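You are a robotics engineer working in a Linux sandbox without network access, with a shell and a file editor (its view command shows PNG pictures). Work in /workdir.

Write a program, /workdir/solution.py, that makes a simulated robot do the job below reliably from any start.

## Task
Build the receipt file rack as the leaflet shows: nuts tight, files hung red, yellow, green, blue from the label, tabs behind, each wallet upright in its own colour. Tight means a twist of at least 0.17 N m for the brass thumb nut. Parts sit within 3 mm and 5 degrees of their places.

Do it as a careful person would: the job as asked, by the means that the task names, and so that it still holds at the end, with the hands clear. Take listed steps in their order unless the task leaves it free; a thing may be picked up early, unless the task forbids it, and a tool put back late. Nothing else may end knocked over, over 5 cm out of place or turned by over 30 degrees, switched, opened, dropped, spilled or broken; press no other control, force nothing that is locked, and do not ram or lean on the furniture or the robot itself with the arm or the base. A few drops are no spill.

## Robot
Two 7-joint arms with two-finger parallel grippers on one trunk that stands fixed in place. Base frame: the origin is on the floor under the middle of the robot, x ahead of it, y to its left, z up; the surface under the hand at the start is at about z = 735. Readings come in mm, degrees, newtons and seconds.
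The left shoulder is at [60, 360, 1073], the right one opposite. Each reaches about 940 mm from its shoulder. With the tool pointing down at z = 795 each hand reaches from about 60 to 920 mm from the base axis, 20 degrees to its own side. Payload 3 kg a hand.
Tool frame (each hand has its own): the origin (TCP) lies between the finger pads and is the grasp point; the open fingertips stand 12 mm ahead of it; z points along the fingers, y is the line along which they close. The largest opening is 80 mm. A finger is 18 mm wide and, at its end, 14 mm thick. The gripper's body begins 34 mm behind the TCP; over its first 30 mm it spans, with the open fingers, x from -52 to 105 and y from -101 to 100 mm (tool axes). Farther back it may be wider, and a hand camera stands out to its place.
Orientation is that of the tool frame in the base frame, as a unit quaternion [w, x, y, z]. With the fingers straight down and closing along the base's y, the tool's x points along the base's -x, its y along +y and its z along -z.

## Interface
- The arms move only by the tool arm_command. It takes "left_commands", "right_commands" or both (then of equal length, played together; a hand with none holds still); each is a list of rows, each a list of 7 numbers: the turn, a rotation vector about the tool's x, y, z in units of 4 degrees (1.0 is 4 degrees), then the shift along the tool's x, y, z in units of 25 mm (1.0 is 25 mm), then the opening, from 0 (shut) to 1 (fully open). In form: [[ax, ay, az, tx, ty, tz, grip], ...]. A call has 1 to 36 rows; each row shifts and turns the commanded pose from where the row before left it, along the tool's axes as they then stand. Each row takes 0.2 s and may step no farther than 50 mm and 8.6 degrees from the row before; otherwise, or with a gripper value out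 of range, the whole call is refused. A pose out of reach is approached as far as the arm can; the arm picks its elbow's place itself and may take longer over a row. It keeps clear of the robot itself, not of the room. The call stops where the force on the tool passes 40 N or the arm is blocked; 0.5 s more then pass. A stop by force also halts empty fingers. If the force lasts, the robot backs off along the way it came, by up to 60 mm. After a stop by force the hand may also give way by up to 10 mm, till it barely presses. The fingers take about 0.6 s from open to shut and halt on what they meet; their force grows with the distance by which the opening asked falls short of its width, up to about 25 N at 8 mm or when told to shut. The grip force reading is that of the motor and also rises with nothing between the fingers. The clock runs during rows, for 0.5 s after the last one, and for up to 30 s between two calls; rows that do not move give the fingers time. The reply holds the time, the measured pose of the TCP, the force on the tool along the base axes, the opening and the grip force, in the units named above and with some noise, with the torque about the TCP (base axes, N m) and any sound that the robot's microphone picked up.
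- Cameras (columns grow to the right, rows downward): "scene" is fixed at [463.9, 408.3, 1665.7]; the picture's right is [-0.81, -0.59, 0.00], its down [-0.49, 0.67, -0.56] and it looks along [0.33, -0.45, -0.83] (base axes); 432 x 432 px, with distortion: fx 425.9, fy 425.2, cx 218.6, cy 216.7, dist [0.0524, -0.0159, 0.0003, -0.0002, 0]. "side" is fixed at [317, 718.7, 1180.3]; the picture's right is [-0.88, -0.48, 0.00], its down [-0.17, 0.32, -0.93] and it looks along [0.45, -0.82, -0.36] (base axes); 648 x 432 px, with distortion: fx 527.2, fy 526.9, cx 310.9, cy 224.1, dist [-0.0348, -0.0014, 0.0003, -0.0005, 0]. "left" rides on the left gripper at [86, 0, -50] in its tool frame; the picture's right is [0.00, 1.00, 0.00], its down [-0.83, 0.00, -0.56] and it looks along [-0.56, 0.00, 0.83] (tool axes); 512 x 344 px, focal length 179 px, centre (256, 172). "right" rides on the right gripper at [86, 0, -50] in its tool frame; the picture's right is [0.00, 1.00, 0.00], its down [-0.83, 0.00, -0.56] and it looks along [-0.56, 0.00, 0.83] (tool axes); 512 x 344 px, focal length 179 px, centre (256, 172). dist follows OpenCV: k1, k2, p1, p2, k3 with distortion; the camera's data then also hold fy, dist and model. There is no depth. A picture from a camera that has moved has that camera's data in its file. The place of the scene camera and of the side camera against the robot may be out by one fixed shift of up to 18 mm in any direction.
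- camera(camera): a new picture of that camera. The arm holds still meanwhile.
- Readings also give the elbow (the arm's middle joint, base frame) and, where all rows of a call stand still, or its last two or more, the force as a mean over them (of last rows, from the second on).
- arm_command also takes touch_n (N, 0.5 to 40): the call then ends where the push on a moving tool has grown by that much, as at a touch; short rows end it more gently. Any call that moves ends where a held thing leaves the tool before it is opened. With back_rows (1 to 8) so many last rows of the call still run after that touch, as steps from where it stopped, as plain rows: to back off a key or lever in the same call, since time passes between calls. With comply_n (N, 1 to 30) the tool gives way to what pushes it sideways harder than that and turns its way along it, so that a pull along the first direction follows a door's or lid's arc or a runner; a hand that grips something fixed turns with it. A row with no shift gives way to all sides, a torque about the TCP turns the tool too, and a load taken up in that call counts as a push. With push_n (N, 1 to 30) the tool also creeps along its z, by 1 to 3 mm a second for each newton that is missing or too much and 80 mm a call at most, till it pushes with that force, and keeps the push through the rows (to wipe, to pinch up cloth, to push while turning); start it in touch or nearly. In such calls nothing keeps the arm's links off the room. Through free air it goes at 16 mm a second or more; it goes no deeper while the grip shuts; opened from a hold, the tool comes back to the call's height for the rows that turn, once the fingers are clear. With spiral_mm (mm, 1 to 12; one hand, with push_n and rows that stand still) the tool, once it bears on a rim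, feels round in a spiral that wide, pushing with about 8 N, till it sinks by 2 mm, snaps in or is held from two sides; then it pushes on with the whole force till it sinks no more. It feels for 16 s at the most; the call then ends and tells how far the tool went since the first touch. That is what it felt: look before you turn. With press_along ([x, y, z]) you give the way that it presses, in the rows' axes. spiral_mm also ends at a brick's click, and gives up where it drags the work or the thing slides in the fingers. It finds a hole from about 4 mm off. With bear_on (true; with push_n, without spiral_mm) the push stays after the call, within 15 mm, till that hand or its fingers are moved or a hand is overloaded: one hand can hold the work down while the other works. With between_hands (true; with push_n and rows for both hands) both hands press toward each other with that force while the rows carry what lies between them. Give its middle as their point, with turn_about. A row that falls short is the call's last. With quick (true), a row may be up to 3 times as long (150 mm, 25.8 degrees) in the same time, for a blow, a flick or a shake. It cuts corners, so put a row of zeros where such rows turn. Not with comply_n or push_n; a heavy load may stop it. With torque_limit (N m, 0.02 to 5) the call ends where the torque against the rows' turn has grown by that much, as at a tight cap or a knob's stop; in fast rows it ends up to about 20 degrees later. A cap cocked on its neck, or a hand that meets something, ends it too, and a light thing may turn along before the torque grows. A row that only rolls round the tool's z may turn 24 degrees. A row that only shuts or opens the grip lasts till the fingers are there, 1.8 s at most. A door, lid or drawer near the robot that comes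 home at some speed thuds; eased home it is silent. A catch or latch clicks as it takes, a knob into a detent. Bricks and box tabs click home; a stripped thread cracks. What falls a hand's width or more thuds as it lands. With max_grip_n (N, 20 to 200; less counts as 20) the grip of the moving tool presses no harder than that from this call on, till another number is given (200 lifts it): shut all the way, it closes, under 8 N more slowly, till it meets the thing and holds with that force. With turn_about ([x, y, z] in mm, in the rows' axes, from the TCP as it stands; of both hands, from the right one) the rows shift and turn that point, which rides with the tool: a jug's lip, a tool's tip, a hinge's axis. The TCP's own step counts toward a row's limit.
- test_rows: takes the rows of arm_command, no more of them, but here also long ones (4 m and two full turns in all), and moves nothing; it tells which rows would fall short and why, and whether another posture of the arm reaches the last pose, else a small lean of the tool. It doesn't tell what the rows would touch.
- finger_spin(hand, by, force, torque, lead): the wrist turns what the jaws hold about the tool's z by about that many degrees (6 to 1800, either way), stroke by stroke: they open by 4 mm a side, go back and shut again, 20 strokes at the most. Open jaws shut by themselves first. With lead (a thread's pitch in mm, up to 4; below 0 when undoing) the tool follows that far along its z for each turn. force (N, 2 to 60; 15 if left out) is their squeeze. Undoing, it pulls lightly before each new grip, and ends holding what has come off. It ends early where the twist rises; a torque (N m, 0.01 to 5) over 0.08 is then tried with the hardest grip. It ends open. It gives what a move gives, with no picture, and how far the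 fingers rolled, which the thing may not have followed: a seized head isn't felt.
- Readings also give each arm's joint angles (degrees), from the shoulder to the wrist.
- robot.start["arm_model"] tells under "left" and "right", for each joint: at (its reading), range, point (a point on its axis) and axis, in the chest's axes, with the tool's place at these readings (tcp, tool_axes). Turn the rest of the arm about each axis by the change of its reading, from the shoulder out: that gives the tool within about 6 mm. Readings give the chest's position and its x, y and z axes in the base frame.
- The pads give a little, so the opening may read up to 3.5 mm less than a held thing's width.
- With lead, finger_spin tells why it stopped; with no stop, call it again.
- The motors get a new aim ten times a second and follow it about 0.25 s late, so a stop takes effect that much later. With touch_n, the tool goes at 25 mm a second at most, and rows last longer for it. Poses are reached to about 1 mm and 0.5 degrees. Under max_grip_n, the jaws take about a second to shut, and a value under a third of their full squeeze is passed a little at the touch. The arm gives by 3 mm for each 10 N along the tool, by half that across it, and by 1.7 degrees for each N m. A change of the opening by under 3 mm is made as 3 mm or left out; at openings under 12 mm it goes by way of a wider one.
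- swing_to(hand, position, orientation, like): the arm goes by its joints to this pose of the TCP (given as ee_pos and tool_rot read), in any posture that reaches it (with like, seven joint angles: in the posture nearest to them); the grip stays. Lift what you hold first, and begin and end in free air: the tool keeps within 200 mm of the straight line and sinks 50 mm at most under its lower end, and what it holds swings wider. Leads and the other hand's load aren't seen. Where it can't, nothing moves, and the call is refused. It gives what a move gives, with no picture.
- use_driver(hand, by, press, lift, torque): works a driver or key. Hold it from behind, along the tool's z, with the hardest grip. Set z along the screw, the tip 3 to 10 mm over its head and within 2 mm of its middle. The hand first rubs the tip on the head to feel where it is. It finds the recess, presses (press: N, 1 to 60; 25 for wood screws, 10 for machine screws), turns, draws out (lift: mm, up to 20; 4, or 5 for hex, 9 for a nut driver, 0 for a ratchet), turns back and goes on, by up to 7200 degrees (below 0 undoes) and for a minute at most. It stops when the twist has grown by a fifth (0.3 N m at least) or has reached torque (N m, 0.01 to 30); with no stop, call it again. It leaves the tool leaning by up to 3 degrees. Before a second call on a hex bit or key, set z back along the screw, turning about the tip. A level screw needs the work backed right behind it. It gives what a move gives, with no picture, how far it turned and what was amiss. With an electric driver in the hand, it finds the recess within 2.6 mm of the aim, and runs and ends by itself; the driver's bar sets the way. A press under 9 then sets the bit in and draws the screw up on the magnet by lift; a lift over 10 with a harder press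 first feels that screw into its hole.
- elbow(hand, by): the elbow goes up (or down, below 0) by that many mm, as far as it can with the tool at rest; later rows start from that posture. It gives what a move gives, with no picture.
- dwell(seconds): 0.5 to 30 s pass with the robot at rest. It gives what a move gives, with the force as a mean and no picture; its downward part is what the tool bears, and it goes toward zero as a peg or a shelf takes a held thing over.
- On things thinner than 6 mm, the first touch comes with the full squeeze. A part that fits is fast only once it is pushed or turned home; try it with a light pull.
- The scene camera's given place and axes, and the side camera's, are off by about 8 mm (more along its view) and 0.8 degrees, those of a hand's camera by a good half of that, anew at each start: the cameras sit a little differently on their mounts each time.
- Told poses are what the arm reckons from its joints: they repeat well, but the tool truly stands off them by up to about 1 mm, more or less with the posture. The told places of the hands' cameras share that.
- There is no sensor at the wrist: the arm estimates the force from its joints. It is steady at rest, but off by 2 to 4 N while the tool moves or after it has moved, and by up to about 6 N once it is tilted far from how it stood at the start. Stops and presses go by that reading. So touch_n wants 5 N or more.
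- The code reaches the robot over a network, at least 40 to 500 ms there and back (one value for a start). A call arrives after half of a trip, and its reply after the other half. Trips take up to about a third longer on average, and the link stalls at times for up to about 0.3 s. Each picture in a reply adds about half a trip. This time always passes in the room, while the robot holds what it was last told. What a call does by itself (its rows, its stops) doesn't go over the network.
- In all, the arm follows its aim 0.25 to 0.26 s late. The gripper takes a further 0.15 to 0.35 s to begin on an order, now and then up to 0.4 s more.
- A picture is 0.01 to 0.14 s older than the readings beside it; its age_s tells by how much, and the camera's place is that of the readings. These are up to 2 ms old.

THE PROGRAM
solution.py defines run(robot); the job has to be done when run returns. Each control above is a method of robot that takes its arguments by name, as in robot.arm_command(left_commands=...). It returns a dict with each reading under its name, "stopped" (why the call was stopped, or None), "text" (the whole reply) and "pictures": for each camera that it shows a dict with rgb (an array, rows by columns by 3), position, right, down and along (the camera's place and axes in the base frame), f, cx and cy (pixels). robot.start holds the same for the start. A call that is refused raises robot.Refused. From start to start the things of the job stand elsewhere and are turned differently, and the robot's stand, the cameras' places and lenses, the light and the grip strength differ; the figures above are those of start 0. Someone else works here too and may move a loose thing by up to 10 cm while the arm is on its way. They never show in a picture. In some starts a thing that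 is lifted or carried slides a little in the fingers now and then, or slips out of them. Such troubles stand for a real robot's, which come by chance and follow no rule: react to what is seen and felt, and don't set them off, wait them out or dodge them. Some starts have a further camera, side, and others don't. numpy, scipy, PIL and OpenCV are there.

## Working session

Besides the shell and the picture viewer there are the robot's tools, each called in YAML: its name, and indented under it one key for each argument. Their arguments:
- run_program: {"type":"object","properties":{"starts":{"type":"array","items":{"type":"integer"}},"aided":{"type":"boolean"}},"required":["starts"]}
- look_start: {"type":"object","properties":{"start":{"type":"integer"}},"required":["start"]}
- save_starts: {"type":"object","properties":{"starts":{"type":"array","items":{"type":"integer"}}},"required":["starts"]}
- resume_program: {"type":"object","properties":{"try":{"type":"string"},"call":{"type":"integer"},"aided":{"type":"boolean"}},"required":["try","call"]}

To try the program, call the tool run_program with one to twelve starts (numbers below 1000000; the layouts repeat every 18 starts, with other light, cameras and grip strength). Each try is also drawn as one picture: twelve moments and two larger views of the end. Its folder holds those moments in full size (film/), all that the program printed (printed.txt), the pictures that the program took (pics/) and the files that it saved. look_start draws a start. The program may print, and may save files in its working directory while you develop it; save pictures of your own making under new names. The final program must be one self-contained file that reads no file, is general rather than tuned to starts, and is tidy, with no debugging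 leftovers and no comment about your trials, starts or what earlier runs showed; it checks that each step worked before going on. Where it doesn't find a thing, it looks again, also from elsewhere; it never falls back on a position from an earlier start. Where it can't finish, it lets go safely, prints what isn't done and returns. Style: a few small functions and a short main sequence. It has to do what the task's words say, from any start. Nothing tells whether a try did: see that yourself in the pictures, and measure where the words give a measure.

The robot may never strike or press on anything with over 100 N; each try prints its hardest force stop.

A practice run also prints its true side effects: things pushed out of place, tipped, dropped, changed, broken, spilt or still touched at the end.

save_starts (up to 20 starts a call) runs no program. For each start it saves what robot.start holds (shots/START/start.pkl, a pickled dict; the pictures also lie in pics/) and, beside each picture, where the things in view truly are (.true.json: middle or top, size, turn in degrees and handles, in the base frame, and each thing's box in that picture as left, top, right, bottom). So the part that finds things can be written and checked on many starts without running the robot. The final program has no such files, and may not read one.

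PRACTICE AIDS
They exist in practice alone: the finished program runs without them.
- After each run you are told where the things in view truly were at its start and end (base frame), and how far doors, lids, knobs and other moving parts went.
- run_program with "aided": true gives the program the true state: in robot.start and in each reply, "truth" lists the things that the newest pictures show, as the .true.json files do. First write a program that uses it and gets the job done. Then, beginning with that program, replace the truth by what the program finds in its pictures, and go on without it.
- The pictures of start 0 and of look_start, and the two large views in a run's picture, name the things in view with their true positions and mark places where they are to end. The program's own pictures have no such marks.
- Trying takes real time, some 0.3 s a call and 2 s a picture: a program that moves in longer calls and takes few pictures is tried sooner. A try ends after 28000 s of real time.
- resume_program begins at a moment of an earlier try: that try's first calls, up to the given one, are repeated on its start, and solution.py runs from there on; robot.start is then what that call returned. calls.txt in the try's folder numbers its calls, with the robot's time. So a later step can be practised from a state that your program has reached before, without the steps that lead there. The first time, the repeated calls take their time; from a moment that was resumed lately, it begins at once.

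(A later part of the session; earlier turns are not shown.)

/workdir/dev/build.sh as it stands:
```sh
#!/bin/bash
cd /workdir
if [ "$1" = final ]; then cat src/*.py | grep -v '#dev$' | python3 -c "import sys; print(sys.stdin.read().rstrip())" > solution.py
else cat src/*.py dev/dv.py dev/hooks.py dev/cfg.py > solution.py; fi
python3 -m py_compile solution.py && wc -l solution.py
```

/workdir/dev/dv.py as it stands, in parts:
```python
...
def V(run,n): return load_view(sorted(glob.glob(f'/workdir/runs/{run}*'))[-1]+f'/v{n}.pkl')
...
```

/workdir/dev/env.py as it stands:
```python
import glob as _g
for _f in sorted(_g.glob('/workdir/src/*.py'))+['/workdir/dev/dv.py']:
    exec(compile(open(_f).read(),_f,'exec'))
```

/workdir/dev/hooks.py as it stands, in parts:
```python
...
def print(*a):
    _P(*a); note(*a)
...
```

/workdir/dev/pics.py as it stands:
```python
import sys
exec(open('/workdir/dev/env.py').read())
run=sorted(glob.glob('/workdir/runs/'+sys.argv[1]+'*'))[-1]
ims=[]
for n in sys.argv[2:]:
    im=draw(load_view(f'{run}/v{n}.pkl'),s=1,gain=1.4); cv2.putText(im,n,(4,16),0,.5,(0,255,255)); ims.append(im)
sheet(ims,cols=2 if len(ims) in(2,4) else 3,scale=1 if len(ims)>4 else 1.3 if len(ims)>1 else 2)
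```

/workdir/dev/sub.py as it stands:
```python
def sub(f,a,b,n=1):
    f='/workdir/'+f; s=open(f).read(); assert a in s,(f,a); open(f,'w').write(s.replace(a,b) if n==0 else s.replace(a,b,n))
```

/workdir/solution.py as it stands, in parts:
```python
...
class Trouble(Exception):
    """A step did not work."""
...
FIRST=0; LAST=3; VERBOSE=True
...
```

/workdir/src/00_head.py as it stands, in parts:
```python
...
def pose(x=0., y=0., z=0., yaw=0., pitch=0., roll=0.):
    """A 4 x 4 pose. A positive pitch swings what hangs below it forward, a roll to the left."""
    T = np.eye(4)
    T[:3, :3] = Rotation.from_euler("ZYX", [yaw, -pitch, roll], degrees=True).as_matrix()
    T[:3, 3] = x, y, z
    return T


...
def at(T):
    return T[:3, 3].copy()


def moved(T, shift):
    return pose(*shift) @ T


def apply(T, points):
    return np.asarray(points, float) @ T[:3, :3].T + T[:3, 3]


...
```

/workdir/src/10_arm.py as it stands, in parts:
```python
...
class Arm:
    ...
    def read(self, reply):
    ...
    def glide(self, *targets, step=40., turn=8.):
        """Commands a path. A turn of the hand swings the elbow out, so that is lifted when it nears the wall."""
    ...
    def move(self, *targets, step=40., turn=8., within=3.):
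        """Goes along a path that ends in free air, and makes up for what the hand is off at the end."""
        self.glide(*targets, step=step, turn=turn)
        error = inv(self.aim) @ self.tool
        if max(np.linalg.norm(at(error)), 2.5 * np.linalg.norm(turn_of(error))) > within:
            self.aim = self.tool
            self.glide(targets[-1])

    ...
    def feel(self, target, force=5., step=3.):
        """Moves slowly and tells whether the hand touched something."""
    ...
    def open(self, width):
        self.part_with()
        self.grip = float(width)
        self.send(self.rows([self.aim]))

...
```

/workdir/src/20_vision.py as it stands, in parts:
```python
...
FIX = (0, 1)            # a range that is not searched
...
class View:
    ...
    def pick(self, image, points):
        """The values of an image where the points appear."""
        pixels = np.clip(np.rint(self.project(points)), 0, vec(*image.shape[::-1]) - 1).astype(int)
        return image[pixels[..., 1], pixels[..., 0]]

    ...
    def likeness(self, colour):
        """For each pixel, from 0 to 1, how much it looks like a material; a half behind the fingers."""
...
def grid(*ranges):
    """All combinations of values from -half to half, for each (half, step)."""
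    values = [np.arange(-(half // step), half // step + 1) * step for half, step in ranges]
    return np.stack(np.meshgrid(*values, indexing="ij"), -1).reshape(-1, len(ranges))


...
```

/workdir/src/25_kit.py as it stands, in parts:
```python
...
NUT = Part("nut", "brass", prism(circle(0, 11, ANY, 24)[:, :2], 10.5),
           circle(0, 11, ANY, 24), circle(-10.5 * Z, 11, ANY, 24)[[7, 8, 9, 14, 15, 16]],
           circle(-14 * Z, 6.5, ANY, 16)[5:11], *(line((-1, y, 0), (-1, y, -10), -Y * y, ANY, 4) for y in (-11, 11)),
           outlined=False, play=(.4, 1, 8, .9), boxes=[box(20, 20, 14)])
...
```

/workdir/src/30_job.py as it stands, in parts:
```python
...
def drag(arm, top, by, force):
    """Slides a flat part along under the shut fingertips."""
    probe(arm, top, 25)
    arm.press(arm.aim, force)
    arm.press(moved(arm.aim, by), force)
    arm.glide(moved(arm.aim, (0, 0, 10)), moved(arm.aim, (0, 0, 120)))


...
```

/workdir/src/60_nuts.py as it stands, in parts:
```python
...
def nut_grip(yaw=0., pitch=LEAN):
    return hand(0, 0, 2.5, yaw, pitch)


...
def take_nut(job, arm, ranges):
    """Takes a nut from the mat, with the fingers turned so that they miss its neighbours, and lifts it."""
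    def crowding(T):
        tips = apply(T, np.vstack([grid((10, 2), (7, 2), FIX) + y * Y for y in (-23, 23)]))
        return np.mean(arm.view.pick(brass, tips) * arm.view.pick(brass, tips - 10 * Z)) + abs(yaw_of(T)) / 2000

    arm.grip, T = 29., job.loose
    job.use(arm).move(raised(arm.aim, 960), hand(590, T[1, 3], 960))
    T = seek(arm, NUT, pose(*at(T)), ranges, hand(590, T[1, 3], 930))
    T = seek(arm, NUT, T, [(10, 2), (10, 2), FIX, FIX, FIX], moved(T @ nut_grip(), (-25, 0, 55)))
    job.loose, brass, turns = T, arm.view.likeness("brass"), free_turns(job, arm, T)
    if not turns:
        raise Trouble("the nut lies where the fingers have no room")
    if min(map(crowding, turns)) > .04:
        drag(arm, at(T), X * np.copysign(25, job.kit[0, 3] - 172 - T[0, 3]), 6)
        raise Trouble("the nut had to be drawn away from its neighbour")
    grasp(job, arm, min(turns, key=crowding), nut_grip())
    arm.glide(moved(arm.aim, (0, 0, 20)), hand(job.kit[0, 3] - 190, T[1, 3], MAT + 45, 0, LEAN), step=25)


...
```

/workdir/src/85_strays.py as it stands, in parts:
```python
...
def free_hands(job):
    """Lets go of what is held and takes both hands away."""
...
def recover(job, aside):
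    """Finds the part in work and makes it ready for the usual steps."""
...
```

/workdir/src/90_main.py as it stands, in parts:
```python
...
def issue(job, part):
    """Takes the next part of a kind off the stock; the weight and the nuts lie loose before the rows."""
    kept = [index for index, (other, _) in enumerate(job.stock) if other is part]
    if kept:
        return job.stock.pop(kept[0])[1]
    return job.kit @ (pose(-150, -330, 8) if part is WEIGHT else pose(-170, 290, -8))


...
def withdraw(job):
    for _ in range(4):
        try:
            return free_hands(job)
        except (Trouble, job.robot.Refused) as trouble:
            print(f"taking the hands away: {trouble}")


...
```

run_program:
  starts: [134]

```text
start 134: the program ran to its end; ended at 173 s after 136 calls; force stops 0; side effects: none; picture: runs/075_start134/film.png
truly, at the start (base frame, mm): granite weight middle [623.0, -286.0, 759.0], turned -12.0 degrees; square post middle [720.0, -118.0, 826.0], turned -90.0 degrees; square post middle [775.0, -118.0, 826.0], turned -90.0 degrees; square post middle [830.0, -118.0, 826.0], turned -90.0 degrees; square post middle [885.0, -118.0, 826.0], turned -90.0 degrees; file rail middle [610.0, 64.0, 755.0], turned -90.0 degrees; file rail middle [657.0, 64.0, 755.0], turned -90.0 degrees; red receipt file middle [795.0, 337.0, 817.0], turned 0.0 degrees; red paper wallet middle [810.0, -233.0, 812.0], turned 0.0 degrees; yellow receipt file middle [795.0, 469.0, 817.0], turned 0.0 degrees; yellow paper wallet middle [810.0, -337.0, 812.0], turned 0.0 degrees; green receipt file middle [795.0, 271.0, 817.0], turned 0.0 degrees; green paper wallet middle [810.0, -181.0, 812.0], turned 0.0 degrees; blue receipt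 file middle [795.0, 403.0, 817.0], turned 0.0 degrees; blue paper wallet middle [810.0, -285.0, 812.0], turned 0.0 degrees; brass thumb nut middle [630.0, 429.0, 751.0], turned -90.0 degrees
truly, at the end (base frame, mm): granite weight middle [623.0, -286.0, 759.0], turned -11.0 degrees; square post middle [720.0, -118.0, 826.0], turned -90.0 degrees; square post middle [775.0, -118.0, 826.0], turned -90.0 degrees; square post middle [830.0, -118.0, 826.0], turned -90.0 degrees; square post middle [885.0, -118.0, 826.0], turned -90.0 degrees; file rail middle [610.0, 64.0, 755.0], turned -90.0 degrees; file rail middle [657.0, 64.0, 755.0], turned -90.0 degrees; red receipt file middle [795.0, 337.0, 817.0], turned 0.0 degrees; red paper wallet middle [810.0, -233.0, 812.0], turned 0.0 degrees; yellow receipt file middle [795.0, 469.0, 817.0], turned 0.0 degrees; yellow paper wallet middle [810.0, -337.0, 812.0], turned 0.0 degrees; green receipt file middle [795.0, 268.0, 817.0], turned 2.0 degrees; green paper wallet middle [810.0, -181.0, 812.0], turned 0.0 degrees; blue receipt file middle [795.0, 403.0, 817.0], turned 0.0 degrees; blue paper wallet middle [810.0, -285.0, 812.0], turned 0.0 degrees; brass thumb nut middle [679.0, 311.0, 751.0], turned -93.0 degrees
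taken 21.2
```

```bash
cd /workdir; grep -A200 "checkpoint 3" runs/075_start134/log.txt | grep "locate\|hunted\|touch_n\|push_n\|: the\|\] the\|FAILED\|taken" | sed 's/  */ /g' | cut -c1-140
```

```text
[96] locate nut 96 [630.36 255.24 758. -0.32] 0.99 0.84
[100] locate nut 100 [630.29 429.5 758. -0.02] 0.99 0.82
[103] locate nut 103 [630.89 429.64 758. 0.04] 1.0 0.91
[106] l 5 touch_n=5 at [630.8 429.3 767.81] err [-0.12 -0.3 7.26] [ 0.1 -0.1 -0. ] f [0.6 2.4 0.4] t [-0.04 0.15 -0.14] w 29.1 row 5 (left h
[107] l 2 touch_n=5 at [631.4 429.2 760.71] err [ 0.53 -0.42 0.19] [ 0.1 -0.1 -0.1] f [0.2 2.3 1.9] t [-0.01 0.23 -0.14] w 29.1 
[113] l 3 touch_n=5.0 at [629.7 299.2 760.51] err [-0.64 0. 3.07] [0.2 0.2 0. ] f [-0.4 1.4 2.3] t [-0.08 0.12 -0.08] w 21.4 row 3 (left han
[122] locate nut 122 [610.05 313.28 758. 0.4 ] 0.99 0.75
[125] locate nut 125 [610.38 312.85 758. 0.4 ] 1.0 0.89
[127] l 5 touch_n=5 at [609.5 312.4 760.81] err [-0.94 -0.45 0.33] [-0.2 0.2 0.2] f [ 0.2 -0.4 1.1] t [0.21 0.19 0.04] w 29.1 
[129] taken 21.2
[130] l 16 touch_n=5.0 at [610.4 312.7 760.41] err [ 0.64 0.27 16.43] [ 0.1 -0. 0. ] f [0.7 2.1 2.8] t [-0.03 0.24 -0.07] w 21.2 row 12 (lef
```

```bash
cd /workdir; grep "checkpoint 3" runs/075_start134/log.txt; cat > dev/cfg.py <<'E'
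RESUME='075_start134/ck_3'; FIRST='-'; VERBOSE=True
def experiment(job):
    a=job.left; job.part=NUT; job.origin=job.loose=issue(job,NUT)
    other=pose(630.4,255.3,758)
    job.loose=pose(630,429,758)
    take_nut(job,a,[(40,4),(40,4),FIX,FIX,FIX])
    down=pose(630.4,205,758)@nut_grip()
    a.move(moved(down,30*Z),moved(down,(0,0,3)),within=1); a.feel(moved(down,(0,0,-3))); a.open(30); a.glide(moved(a.aim,30*Z))
    a.grip=0.; a.move(moved(down,(0,-30,30)),moved(down,(0,-30,2))); a.glide(moved(down,(0,0,2)),step=4); a.glide(moved(down,(0,-10,40)))
    job.loose=other
    for k in range(3):
        try:
            if k: free_hands(job); recover(job,0*Y)
            take_nut(job,a,[(12,4),(12,4),FIX,FIX,FIX]); print('taken',a.width); break
        except Trouble as e: print(e)
    withdraw(job)
E
dev/build.sh dev
```

```text
[90] == checkpoint 3 call 90 t 112.2
2038 solution.py
```

resume_program:
  try: "075_start134"
  call: 90

```text
start 134: the program ran to its end; ended at 217 s after 73 calls; force stops 0; side effects: none; picture: runs/076_start134/film.png
truly, at the start (base frame, mm): granite weight middle [623.0, -286.0, 759.0], turned -12.0 degrees; square post middle [720.0, -118.0, 826.0], turned -90.0 degrees; square post middle [775.0, -118.0, 826.0], turned -90.0 degrees; square post middle [830.0, -118.0, 826.0], turned -90.0 degrees; square post middle [885.0, -118.0, 826.0], turned -90.0 degrees; file rail middle [610.0, 64.0, 755.0], turned -90.0 degrees; file rail middle [657.0, 64.0, 755.0], turned -90.0 degrees; red receipt file middle [795.0, 337.0, 817.0], turned 0.0 degrees; red paper wallet middle [810.0, -233.0, 812.0], turned 0.0 degrees; yellow receipt file middle [795.0, 469.0, 817.0], turned 0.0 degrees; yellow paper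 wallet middle [810.0, -337.0, 812.0], turned 0.0 degrees; green receipt file middle [795.0, 271.0, 817.0], turned 0.0 degrees; green paper wallet middle [810.0, -181.0, 812.0], turned 0.0 degrees; blue receipt file middle [795.0, 403.0, 817.0], turned 0.0 degrees; blue paper wallet middle [810.0, -285.0, 812.0], turned 0.0 degrees; brass thumb nut middle [630.0, 429.0, 751.0], turned -90.0 degrees
truly, at the end (base frame, mm): granite weight middle [623.0, -286.0, 759.0], turned -11.0 degrees; square post middle [720.0, -118.0, 826.0], turned -90.0 degrees; square post middle [775.0, -118.0, 826.0], turned -90.0 degrees; square post middle [830.0, -118.0, 826.0], turned -90.0 degrees; square post middle [885.0, -118.0, 826.0], turned -90.0 degrees; file rail middle [610.0, 64.0, 755.0], turned -90.0 degrees; file rail middle [657.0, 64.0, 755.0], turned -90.0 degrees; red receipt file middle [795.0, 337.0, 817.0], turned 0.0 degrees; red paper wallet middle [810.0, -233.0, 812.0], turned 0.0 degrees; yellow receipt file middle [795.0, 469.0, 817.0], turned 0.0 degrees; yellow paper wallet middle [810.0, -337.0, 812.0], turned 0.0 degrees; green receipt file middle [795.0, 271.0, 817.0], turned 0.0 degrees; green paper wallet middle [810.0, -181.0, 812.0], turned 0.0 degrees; blue receipt file middle [795.0, 403.0, 817.0], turned 0.0 degrees; blue paper wallet middle [810.0, -285.0, 812.0], turned 0.0 degrees; brass thumb nut middle [630.0, 229.0, 751.0], turned -93.0 degrees
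the grip closed to 0.0 mm on a part of 22 mm
taken 21.4
```

```bash
cd /workdir; cat runs/076_start134/log.txt | grep "locate\|hunted\|touch_n\|push_n\|: the\|\] the\|FAILED\|taken" | sed 's/  */ /g' | cut -c1-140
```

```text
[96] locate nut 96 [630.24 429.6 758. 0.01] 0.95 0.86
[99] locate nut 99 [630.85 429.82 758. 0.01] 1.0 0.86
[102] l 5 touch_n=5 at [631.2 429.4 760.01] err [ 0.33 -0.38 -0.46] [ 0.3 -0.2 -0.1] f [-1.4 -0.5 1.4] t [ 0.12 -0.12 0.06] w 29.1 
[107] l 2 touch_n=5.0 at [630.8 205. 760.21] err [ 0.42 -0. 2.67] [ 0.1 -0.4 -0. ] f [0.6 2.9 5.5] t [-0.02 -0.02 -0.17] w 21.4 
[116] locate nut 116 [630.36 255.14 758. 0. ] 0.99 0.84
[119] locate nut 119 [631.13 255.45 758. 0.01] 1.0 0.89
[121] l 4 touch_n=5 at [631. 256.2 760.31] err [-0.11 0.78 -0.19] [ 0.1 -0.1 0.4] f [0.8 2.6 3.9] t [-0.22 0.29 -0.17] w 29.1 
[122] the grip closed to 0.0 mm on a part of 22 mm
[144] hunted nut [630.44 313.6 758.44 0.98 -0.18 0.38] 0.42
[148] locate nut 148 [630.59 313.58 758. 0.01] 0.98 0.86
[151] locate nut 151 [631.02 313.81 758. 0. ] 1.0 0.91
[154] l 4 touch_n=5 at [631. 314.2 760.51] err [0.02 0.39 0.01] [ 0.1 -0.1 0. ] f [-0.5 3. 2. ] t [-0.19 0.1 -0.09] w 29.4 
[156] taken 21.4
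[157] l 15 touch_n=5.0 at [610.8 314.2 760.11] err [-0.24 0.21 16.09] [ 0. 0. -0.1] f [-0.6 1.2 3.2] t [0.04 0.07 0.05] w 21.4 row 12 (left 
```

```bash
cd /workdir; grep "^12[01] " runs/076_start134/elbow.txt | cut -c1-50; cat > /tmp/t1.py <<'E'
exec(open('/workdir/dev/env.py').read())
for n,T in ((119,pose(631.13,255.45,758)),):
    v=V('076_start134',n); brass=v.likeness('brass'); out=[]
    for yaw in range(-50,51,10):
        t=pose(*at(T),yaw); tips=apply(t,np.vstack([grid((10,2),(7,2),FIX)+y*Y for y in (-23,23)]))
        out.append((v.pick(brass,tips)*v.pick(brass,tips-10*Z)).mean())
    print(n); print(np.array(out).T)
E
python3 /tmp/t1.py; python3 dev/pics.py 076 119; cat > dev/cfg.py <<'E'
RESUME='075_start134/ck_3'; AT=119; FIRST='-'; VERBOSE=True
def experiment(job):
    a=job.left; job.part=NUT; job.origin=issue(job,NUT); job.loose=T=pose(630.5,229,758)
    drag(a,at(T),-25*X,6)
    for k in range(2):
        try:
            free_hands(job); recover(job,0*Y)
            take_nut(job,a,[(40,4),(130,4),FIX,FIX,FIX]); print('taken',a.width); break
        except Trouble as e: print(e)
    withdraw(job)
E
dev/build.sh dev
```

```text
120 l [630. 256. 781.  50.  25.  -0.] elbow [ 204.
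121 l [631. 256. 760.  50.  25.  -0.] elbow [ 211.
119
[0.05 0.13 0.22 0.29 0.4  0.41 0.33 0.24 0.17 0.07 0.01]
2032 solution.py
```

View /workdir/v/a.png

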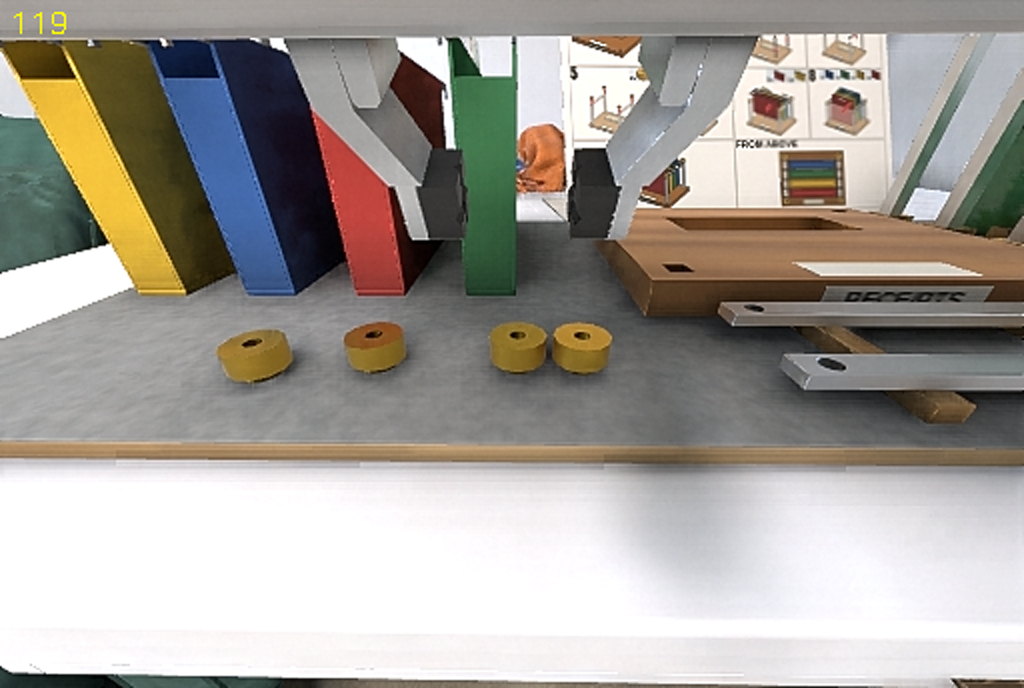

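resume_program:
  try: "076_start134"
  call: 119

```text
start 134: the program crashed; ended at 154 s after 4 calls; force stops 0; side effects: none; picture: runs/077_start134/film.png
truly, at the start (base frame, mm): granite weight middle [623.0, -286.0, 759.0], turned -12.0 degrees; square post middle [720.0, -118.0, 826.0], turned -90.0 degrees; square post middle [775.0, -118.0, 826.0], turned -90.0 degrees; square post middle [830.0, -118.0, 826.0], turned -90.0 degrees; square post middle [885.0, -118.0, 826.0], turned -90.0 degrees; file rail middle [610.0, 64.0, 755.0], turned -90.0 degrees; file rail middle [657.0, 64.0, 755.0], turned -90.0 degrees; red receipt file middle [795.0, 337.0, 817.0], turned 0.0 degrees; red paper wallet middle [810.0, -233.0, 812.0], turned 0.0 degrees; yellow receipt file middle [795.0, 469.0, 817.0], turned 0.0 degrees; yellow paper wallet middle [810.0, -337.0, 812.0], turned 0.0 degrees; green receipt file middle [795.0, 271.0, 817.0], turned 0.0 degrees; green paper wallet middle [810.0, -181.0, 812.0], turned 0.0 degrees; blue receipt file middle [795.0, 403.0, 817.0], turned 0.0 degrees; blue paper wallet middle [810.0, -285.0, 812.0], turned 0.0 degrees; brass thumb nut middle [630.0, 429.0, 751.0], turned -90.0 degrees
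truly, at the end (base frame, mm): granite weight middle [623.0, -286.0, 759.0], turned -11.0 degrees; square post middle [720.0, -118.0, 826.0], turned -90.0 degrees; square post middle [775.0, -118.0, 826.0], turned -90.0 degrees; square post middle [830.0, -118.0, 826.0], turned -90.0 degrees; square post middle [885.0, -118.0, 826.0], turned -90.0 degrees; file rail middle [610.0, 64.0, 755.0], turned -90.0 degrees; file rail middle [657.0, 64.0, 755.0], turned -90.0 degrees; red receipt file middle [795.0, 337.0, 817.0], turned 0.0 degrees; red paper wallet middle [810.0, -233.0, 812.0], turned 0.0 degrees; yellow receipt file middle [795.0, 469.0, 817.0], turned 0.0 degrees; yellow paper wallet middle [810.0, -337.0, 812.0], turned 0.0 degrees; green receipt file middle [795.0, 271.0, 817.0], turned 0.0 degrees; green paper wallet middle [810.0, -181.0, 812.0], turned 0.0 degrees; blue receipt file middle [795.0, 403.0, 817.0], turned 0.0 degrees; blue paper wallet middle [810.0, -285.0, 812.0], turned 0.0 degrees; brass thumb nut middle [688.0, 216.0, 751.0], turned -92.0 degrees
FAILED Trouble('a part is not where it was seen')
Traceback (most recent call last):
  File "solution.py", line 1967, in _logged
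    try: return _send(self,rows,**o)
                ~~~~~^^^^^^^^^^^^^^^
  File "solution.py", line 161, in send
    reply = self.robot.arm_command(**{self.name + "_commands": rows[first:first + 36]}, **options)
  File "solution.py", line 1952, in g
    s.last=f(**k); return s.last
           ~^^^^^
Refused: 1.00125 is not a number from 0 to 1

During handling of the above exception, another exception occurred:

Traceback (most recent call last):
  File "solution.py", line 2022, in run
    save(job,'end')
    ~~~~^^^^^^^^^^^
  File "solution.py", line 1992, in save
    job.right.send(job.right.rows([job.right.aim]))
    ~~~~~~~~~~~~~~^^^^^^^^^^^^^^^^^^^^^^^^^^^^^^^^^
  File "solution.py", line 1970, in _logged
    print_=_P; print_(CALLS[0],self.name[0],six(self.tool@DOWN).round(0),'elbow',np.round(r[self.name+'_elbow']),'j',np.round(r[self.name+'_joint angles']),file=_ELB,flush=True)
                                                                                          ~^^^^^^^^^^^^^^^^^^^^
KeyError: 'right_elbow'
```

```bash
cd /workdir; cat runs/077_start134/log.txt | grep "locate\|hunted\|touch_n\|push_n\|: the\|\] the\|FAILED\|taken" | sed 's/  */ /g' | cut -c1-140
```

```text
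[121] l 12 touch_n=5 at [630.1 229.6 762.91] err [-0.45 0.57 -0.78] [ 0.1 0. -0. ] f [-1. 1.1 2.4] t [ 0.01 0.15 -0.08] w 0.0 
[121] FAILED Trouble('a part is not where it was seen')
```

```bash
cd /workdir; cat > dev/cfg.py <<'E'
RESUME='075_start134/ck_3'; AT=119; FIRST='-'; VERBOSE=True
def experiment(job):
    a=job.left; job.part=NUT; job.origin=issue(job,NUT); job.right.grip=80.
    for T in (pose(630.5,229,758),pose(630.5,255.3,758)):
        job.loose=T
        try: drag(a,at(T),-25*X,6); break
        except Trouble as e: print(e); a.glide(moved(a.aim,60*Z))
    for k in range(2):
        try:
            free_hands(job); recover(job,0*Y)
            take_nut(job,a,[(40,4),(130,4),FIX,FIX,FIX]); print('taken',a.width); break
        except Trouble as e: print(e)
    withdraw(job)
E
dev/build.sh dev
```

```text
2035 solution.py
```

resume_program:
  try: "076_start134"
  call: 119

```text
start 134: the program ran to its end; ended at 225 s after 48 calls; force stops 0; side effects: none; picture: runs/078_start134/film.png
truly, at the start (base frame, mm): granite weight middle [623.0, -286.0, 759.0], turned -12.0 degrees; square post middle [720.0, -118.0, 826.0], turned -90.0 degrees; square post middle [775.0, -118.0, 826.0], turned -90.0 degrees; square post middle [830.0, -118.0, 826.0], turned -90.0 degrees; square post middle [885.0, -118.0, 826.0], turned -90.0 degrees; file rail middle [610.0, 64.0, 755.0], turned -90.0 degrees; file rail middle [657.0, 64.0, 755.0], turned -90.0 degrees; red receipt file middle [795.0, 337.0, 817.0], turned 0.0 degrees; red paper wallet middle [810.0, -233.0, 812.0], turned 0.0 degrees; yellow receipt file middle [795.0, 469.0, 817.0], turned 0.0 degrees; yellow paper wallet middle [810.0, -337.0, 812.0], turned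 0.0 degrees; green receipt file middle [795.0, 271.0, 817.0], turned 0.0 degrees; green paper wallet middle [810.0, -181.0, 812.0], turned 0.0 degrees; blue receipt file middle [795.0, 403.0, 817.0], turned 0.0 degrees; blue paper wallet middle [810.0, -285.0, 812.0], turned 0.0 degrees; brass thumb nut middle [630.0, 429.0, 751.0], turned -90.0 degrees
truly, at the end (base frame, mm): granite weight middle [623.0, -286.0, 759.0], turned -11.0 degrees; square post middle [720.0, -118.0, 826.0], turned -90.0 degrees; square post middle [775.0, -118.0, 826.0], turned -90.0 degrees; square post middle [830.0, -118.0, 826.0], turned -90.0 degrees; square post middle [885.0, -118.0, 826.0], turned -90.0 degrees; file rail middle [610.0, 64.0, 755.0], turned -90.0 degrees; file rail middle [657.0, 64.0, 755.0], turned -90.0 degrees; red receipt file middle [795.0, 337.0, 817.0], turned 0.0 degrees; red paper wallet middle [810.0, -233.0, 812.0], turned 0.0 degrees; yellow receipt file middle [795.0, 469.0, 817.0], turned 0.0 degrees; yellow paper wallet middle [810.0, -337.0, 812.0], turned 0.0 degrees; green receipt file middle [795.0, 271.0, 817.0], turned 0.0 degrees; green paper wallet middle [810.0, -181.0, 812.0], turned 0.0 degrees; blue receipt file middle [795.0, 403.0, 817.0], turned 0.0 degrees; blue paper wallet middle [810.0, -285.0, 812.0], turned 0.0 degrees; brass thumb nut middle [688.0, 216.0, 751.0], turned -92.0 degrees
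a part is not where it was seen
taken 21.2
```

```bash
cd /workdir; cat runs/078_start134/log.txt | grep "locate\|hunted\|touch_n\|push_n\|: the\|\] the\|FAILED\|taken" | sed 's/  */ /g' | cut -c1-140
```

```text
[121] l 12 touch_n=5 at [629.9 229.3 763.61] err [-0.6 0.29 -0.09] [ 0.1 0.3 -0.2] f [0.4 0.5 1.3] t [ 0.09 0.21 -0.05] w 0.0 
[124] l 12 touch_n=5 at [629.8 256. 773.01] err [-0.69 0.69 9.33] [ 0.1 0.3 -0.2] f [-1.3 -0.3 0.6] t [ 0.18 -0.08 -0.07] w 0.0 row 9 (left 
[125] l 4 push_n=6 at [629.8 255.8 772.91] err [-0.7 0.49 -0.1 ] [ 0.1 0. -0.2] f [-1.7 1.1 6.7] t [ 0.09 -0.04 -0.07] w 0.0 
[126] l 10 push_n=6 at [605.2 255.6 761.51] err [ -0.24 0.29 -11.42] [ 0.1 0.2 -0.2] f [1. 1.6 4.1] t [-0.13 0.25 -0.1 ] w 0.0 
[149] hunted nut [637.3 256.13 758.4 -1.23 -0.41 0.32] 0.52
[153] locate nut 153 [637.24 256.11 758. 0.01] 0.98 0.86
[156] locate nut 156 [637.81 255.95 758. 0.03] 1.0 0.93
[158] l 5 touch_n=5 at [638.1 255.8 760.21] err [ 0.29 -0.11 -0.34] [-0.1 -0.1 -0.3] f [-1.8 1.9 0.1] t [-0.14 -0.17 0.04] w 29.4 
[160] taken 21.2
[161] l 16 touch_n=5.0 at [611.1 255.9 760.31] err [ 0.11 0.15 16.35] [0. 0. 0.] f [-1.5 1.5 1.3] t [ 0.03 -0.03 0.1 ] w 21.2 row 12 (left h
```

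```bash
cd /workdir; python3 - <<'E'
exec(open('/workdir/dev/sub.py').read())
sub('src/60_nuts.py','''    if min(map(crowding, turns)) > .04:
        drag(arm, at(T), X * np.copysign(25, job.kit[0, 3] - 172 - T[0, 3]), 6)
        raise Trouble("the nut had to be drawn away from its neighbour")
''','')
E
echo LAST=None > dev/cfg.py; dev/build.sh final; awk 'length>120{print FILENAME":"FNR": "length}' solution.py; dev/build.sh dev; cp -r src /tmp/src_bak_1340
```

```text
1860 solution.py
2020 solution.py
```

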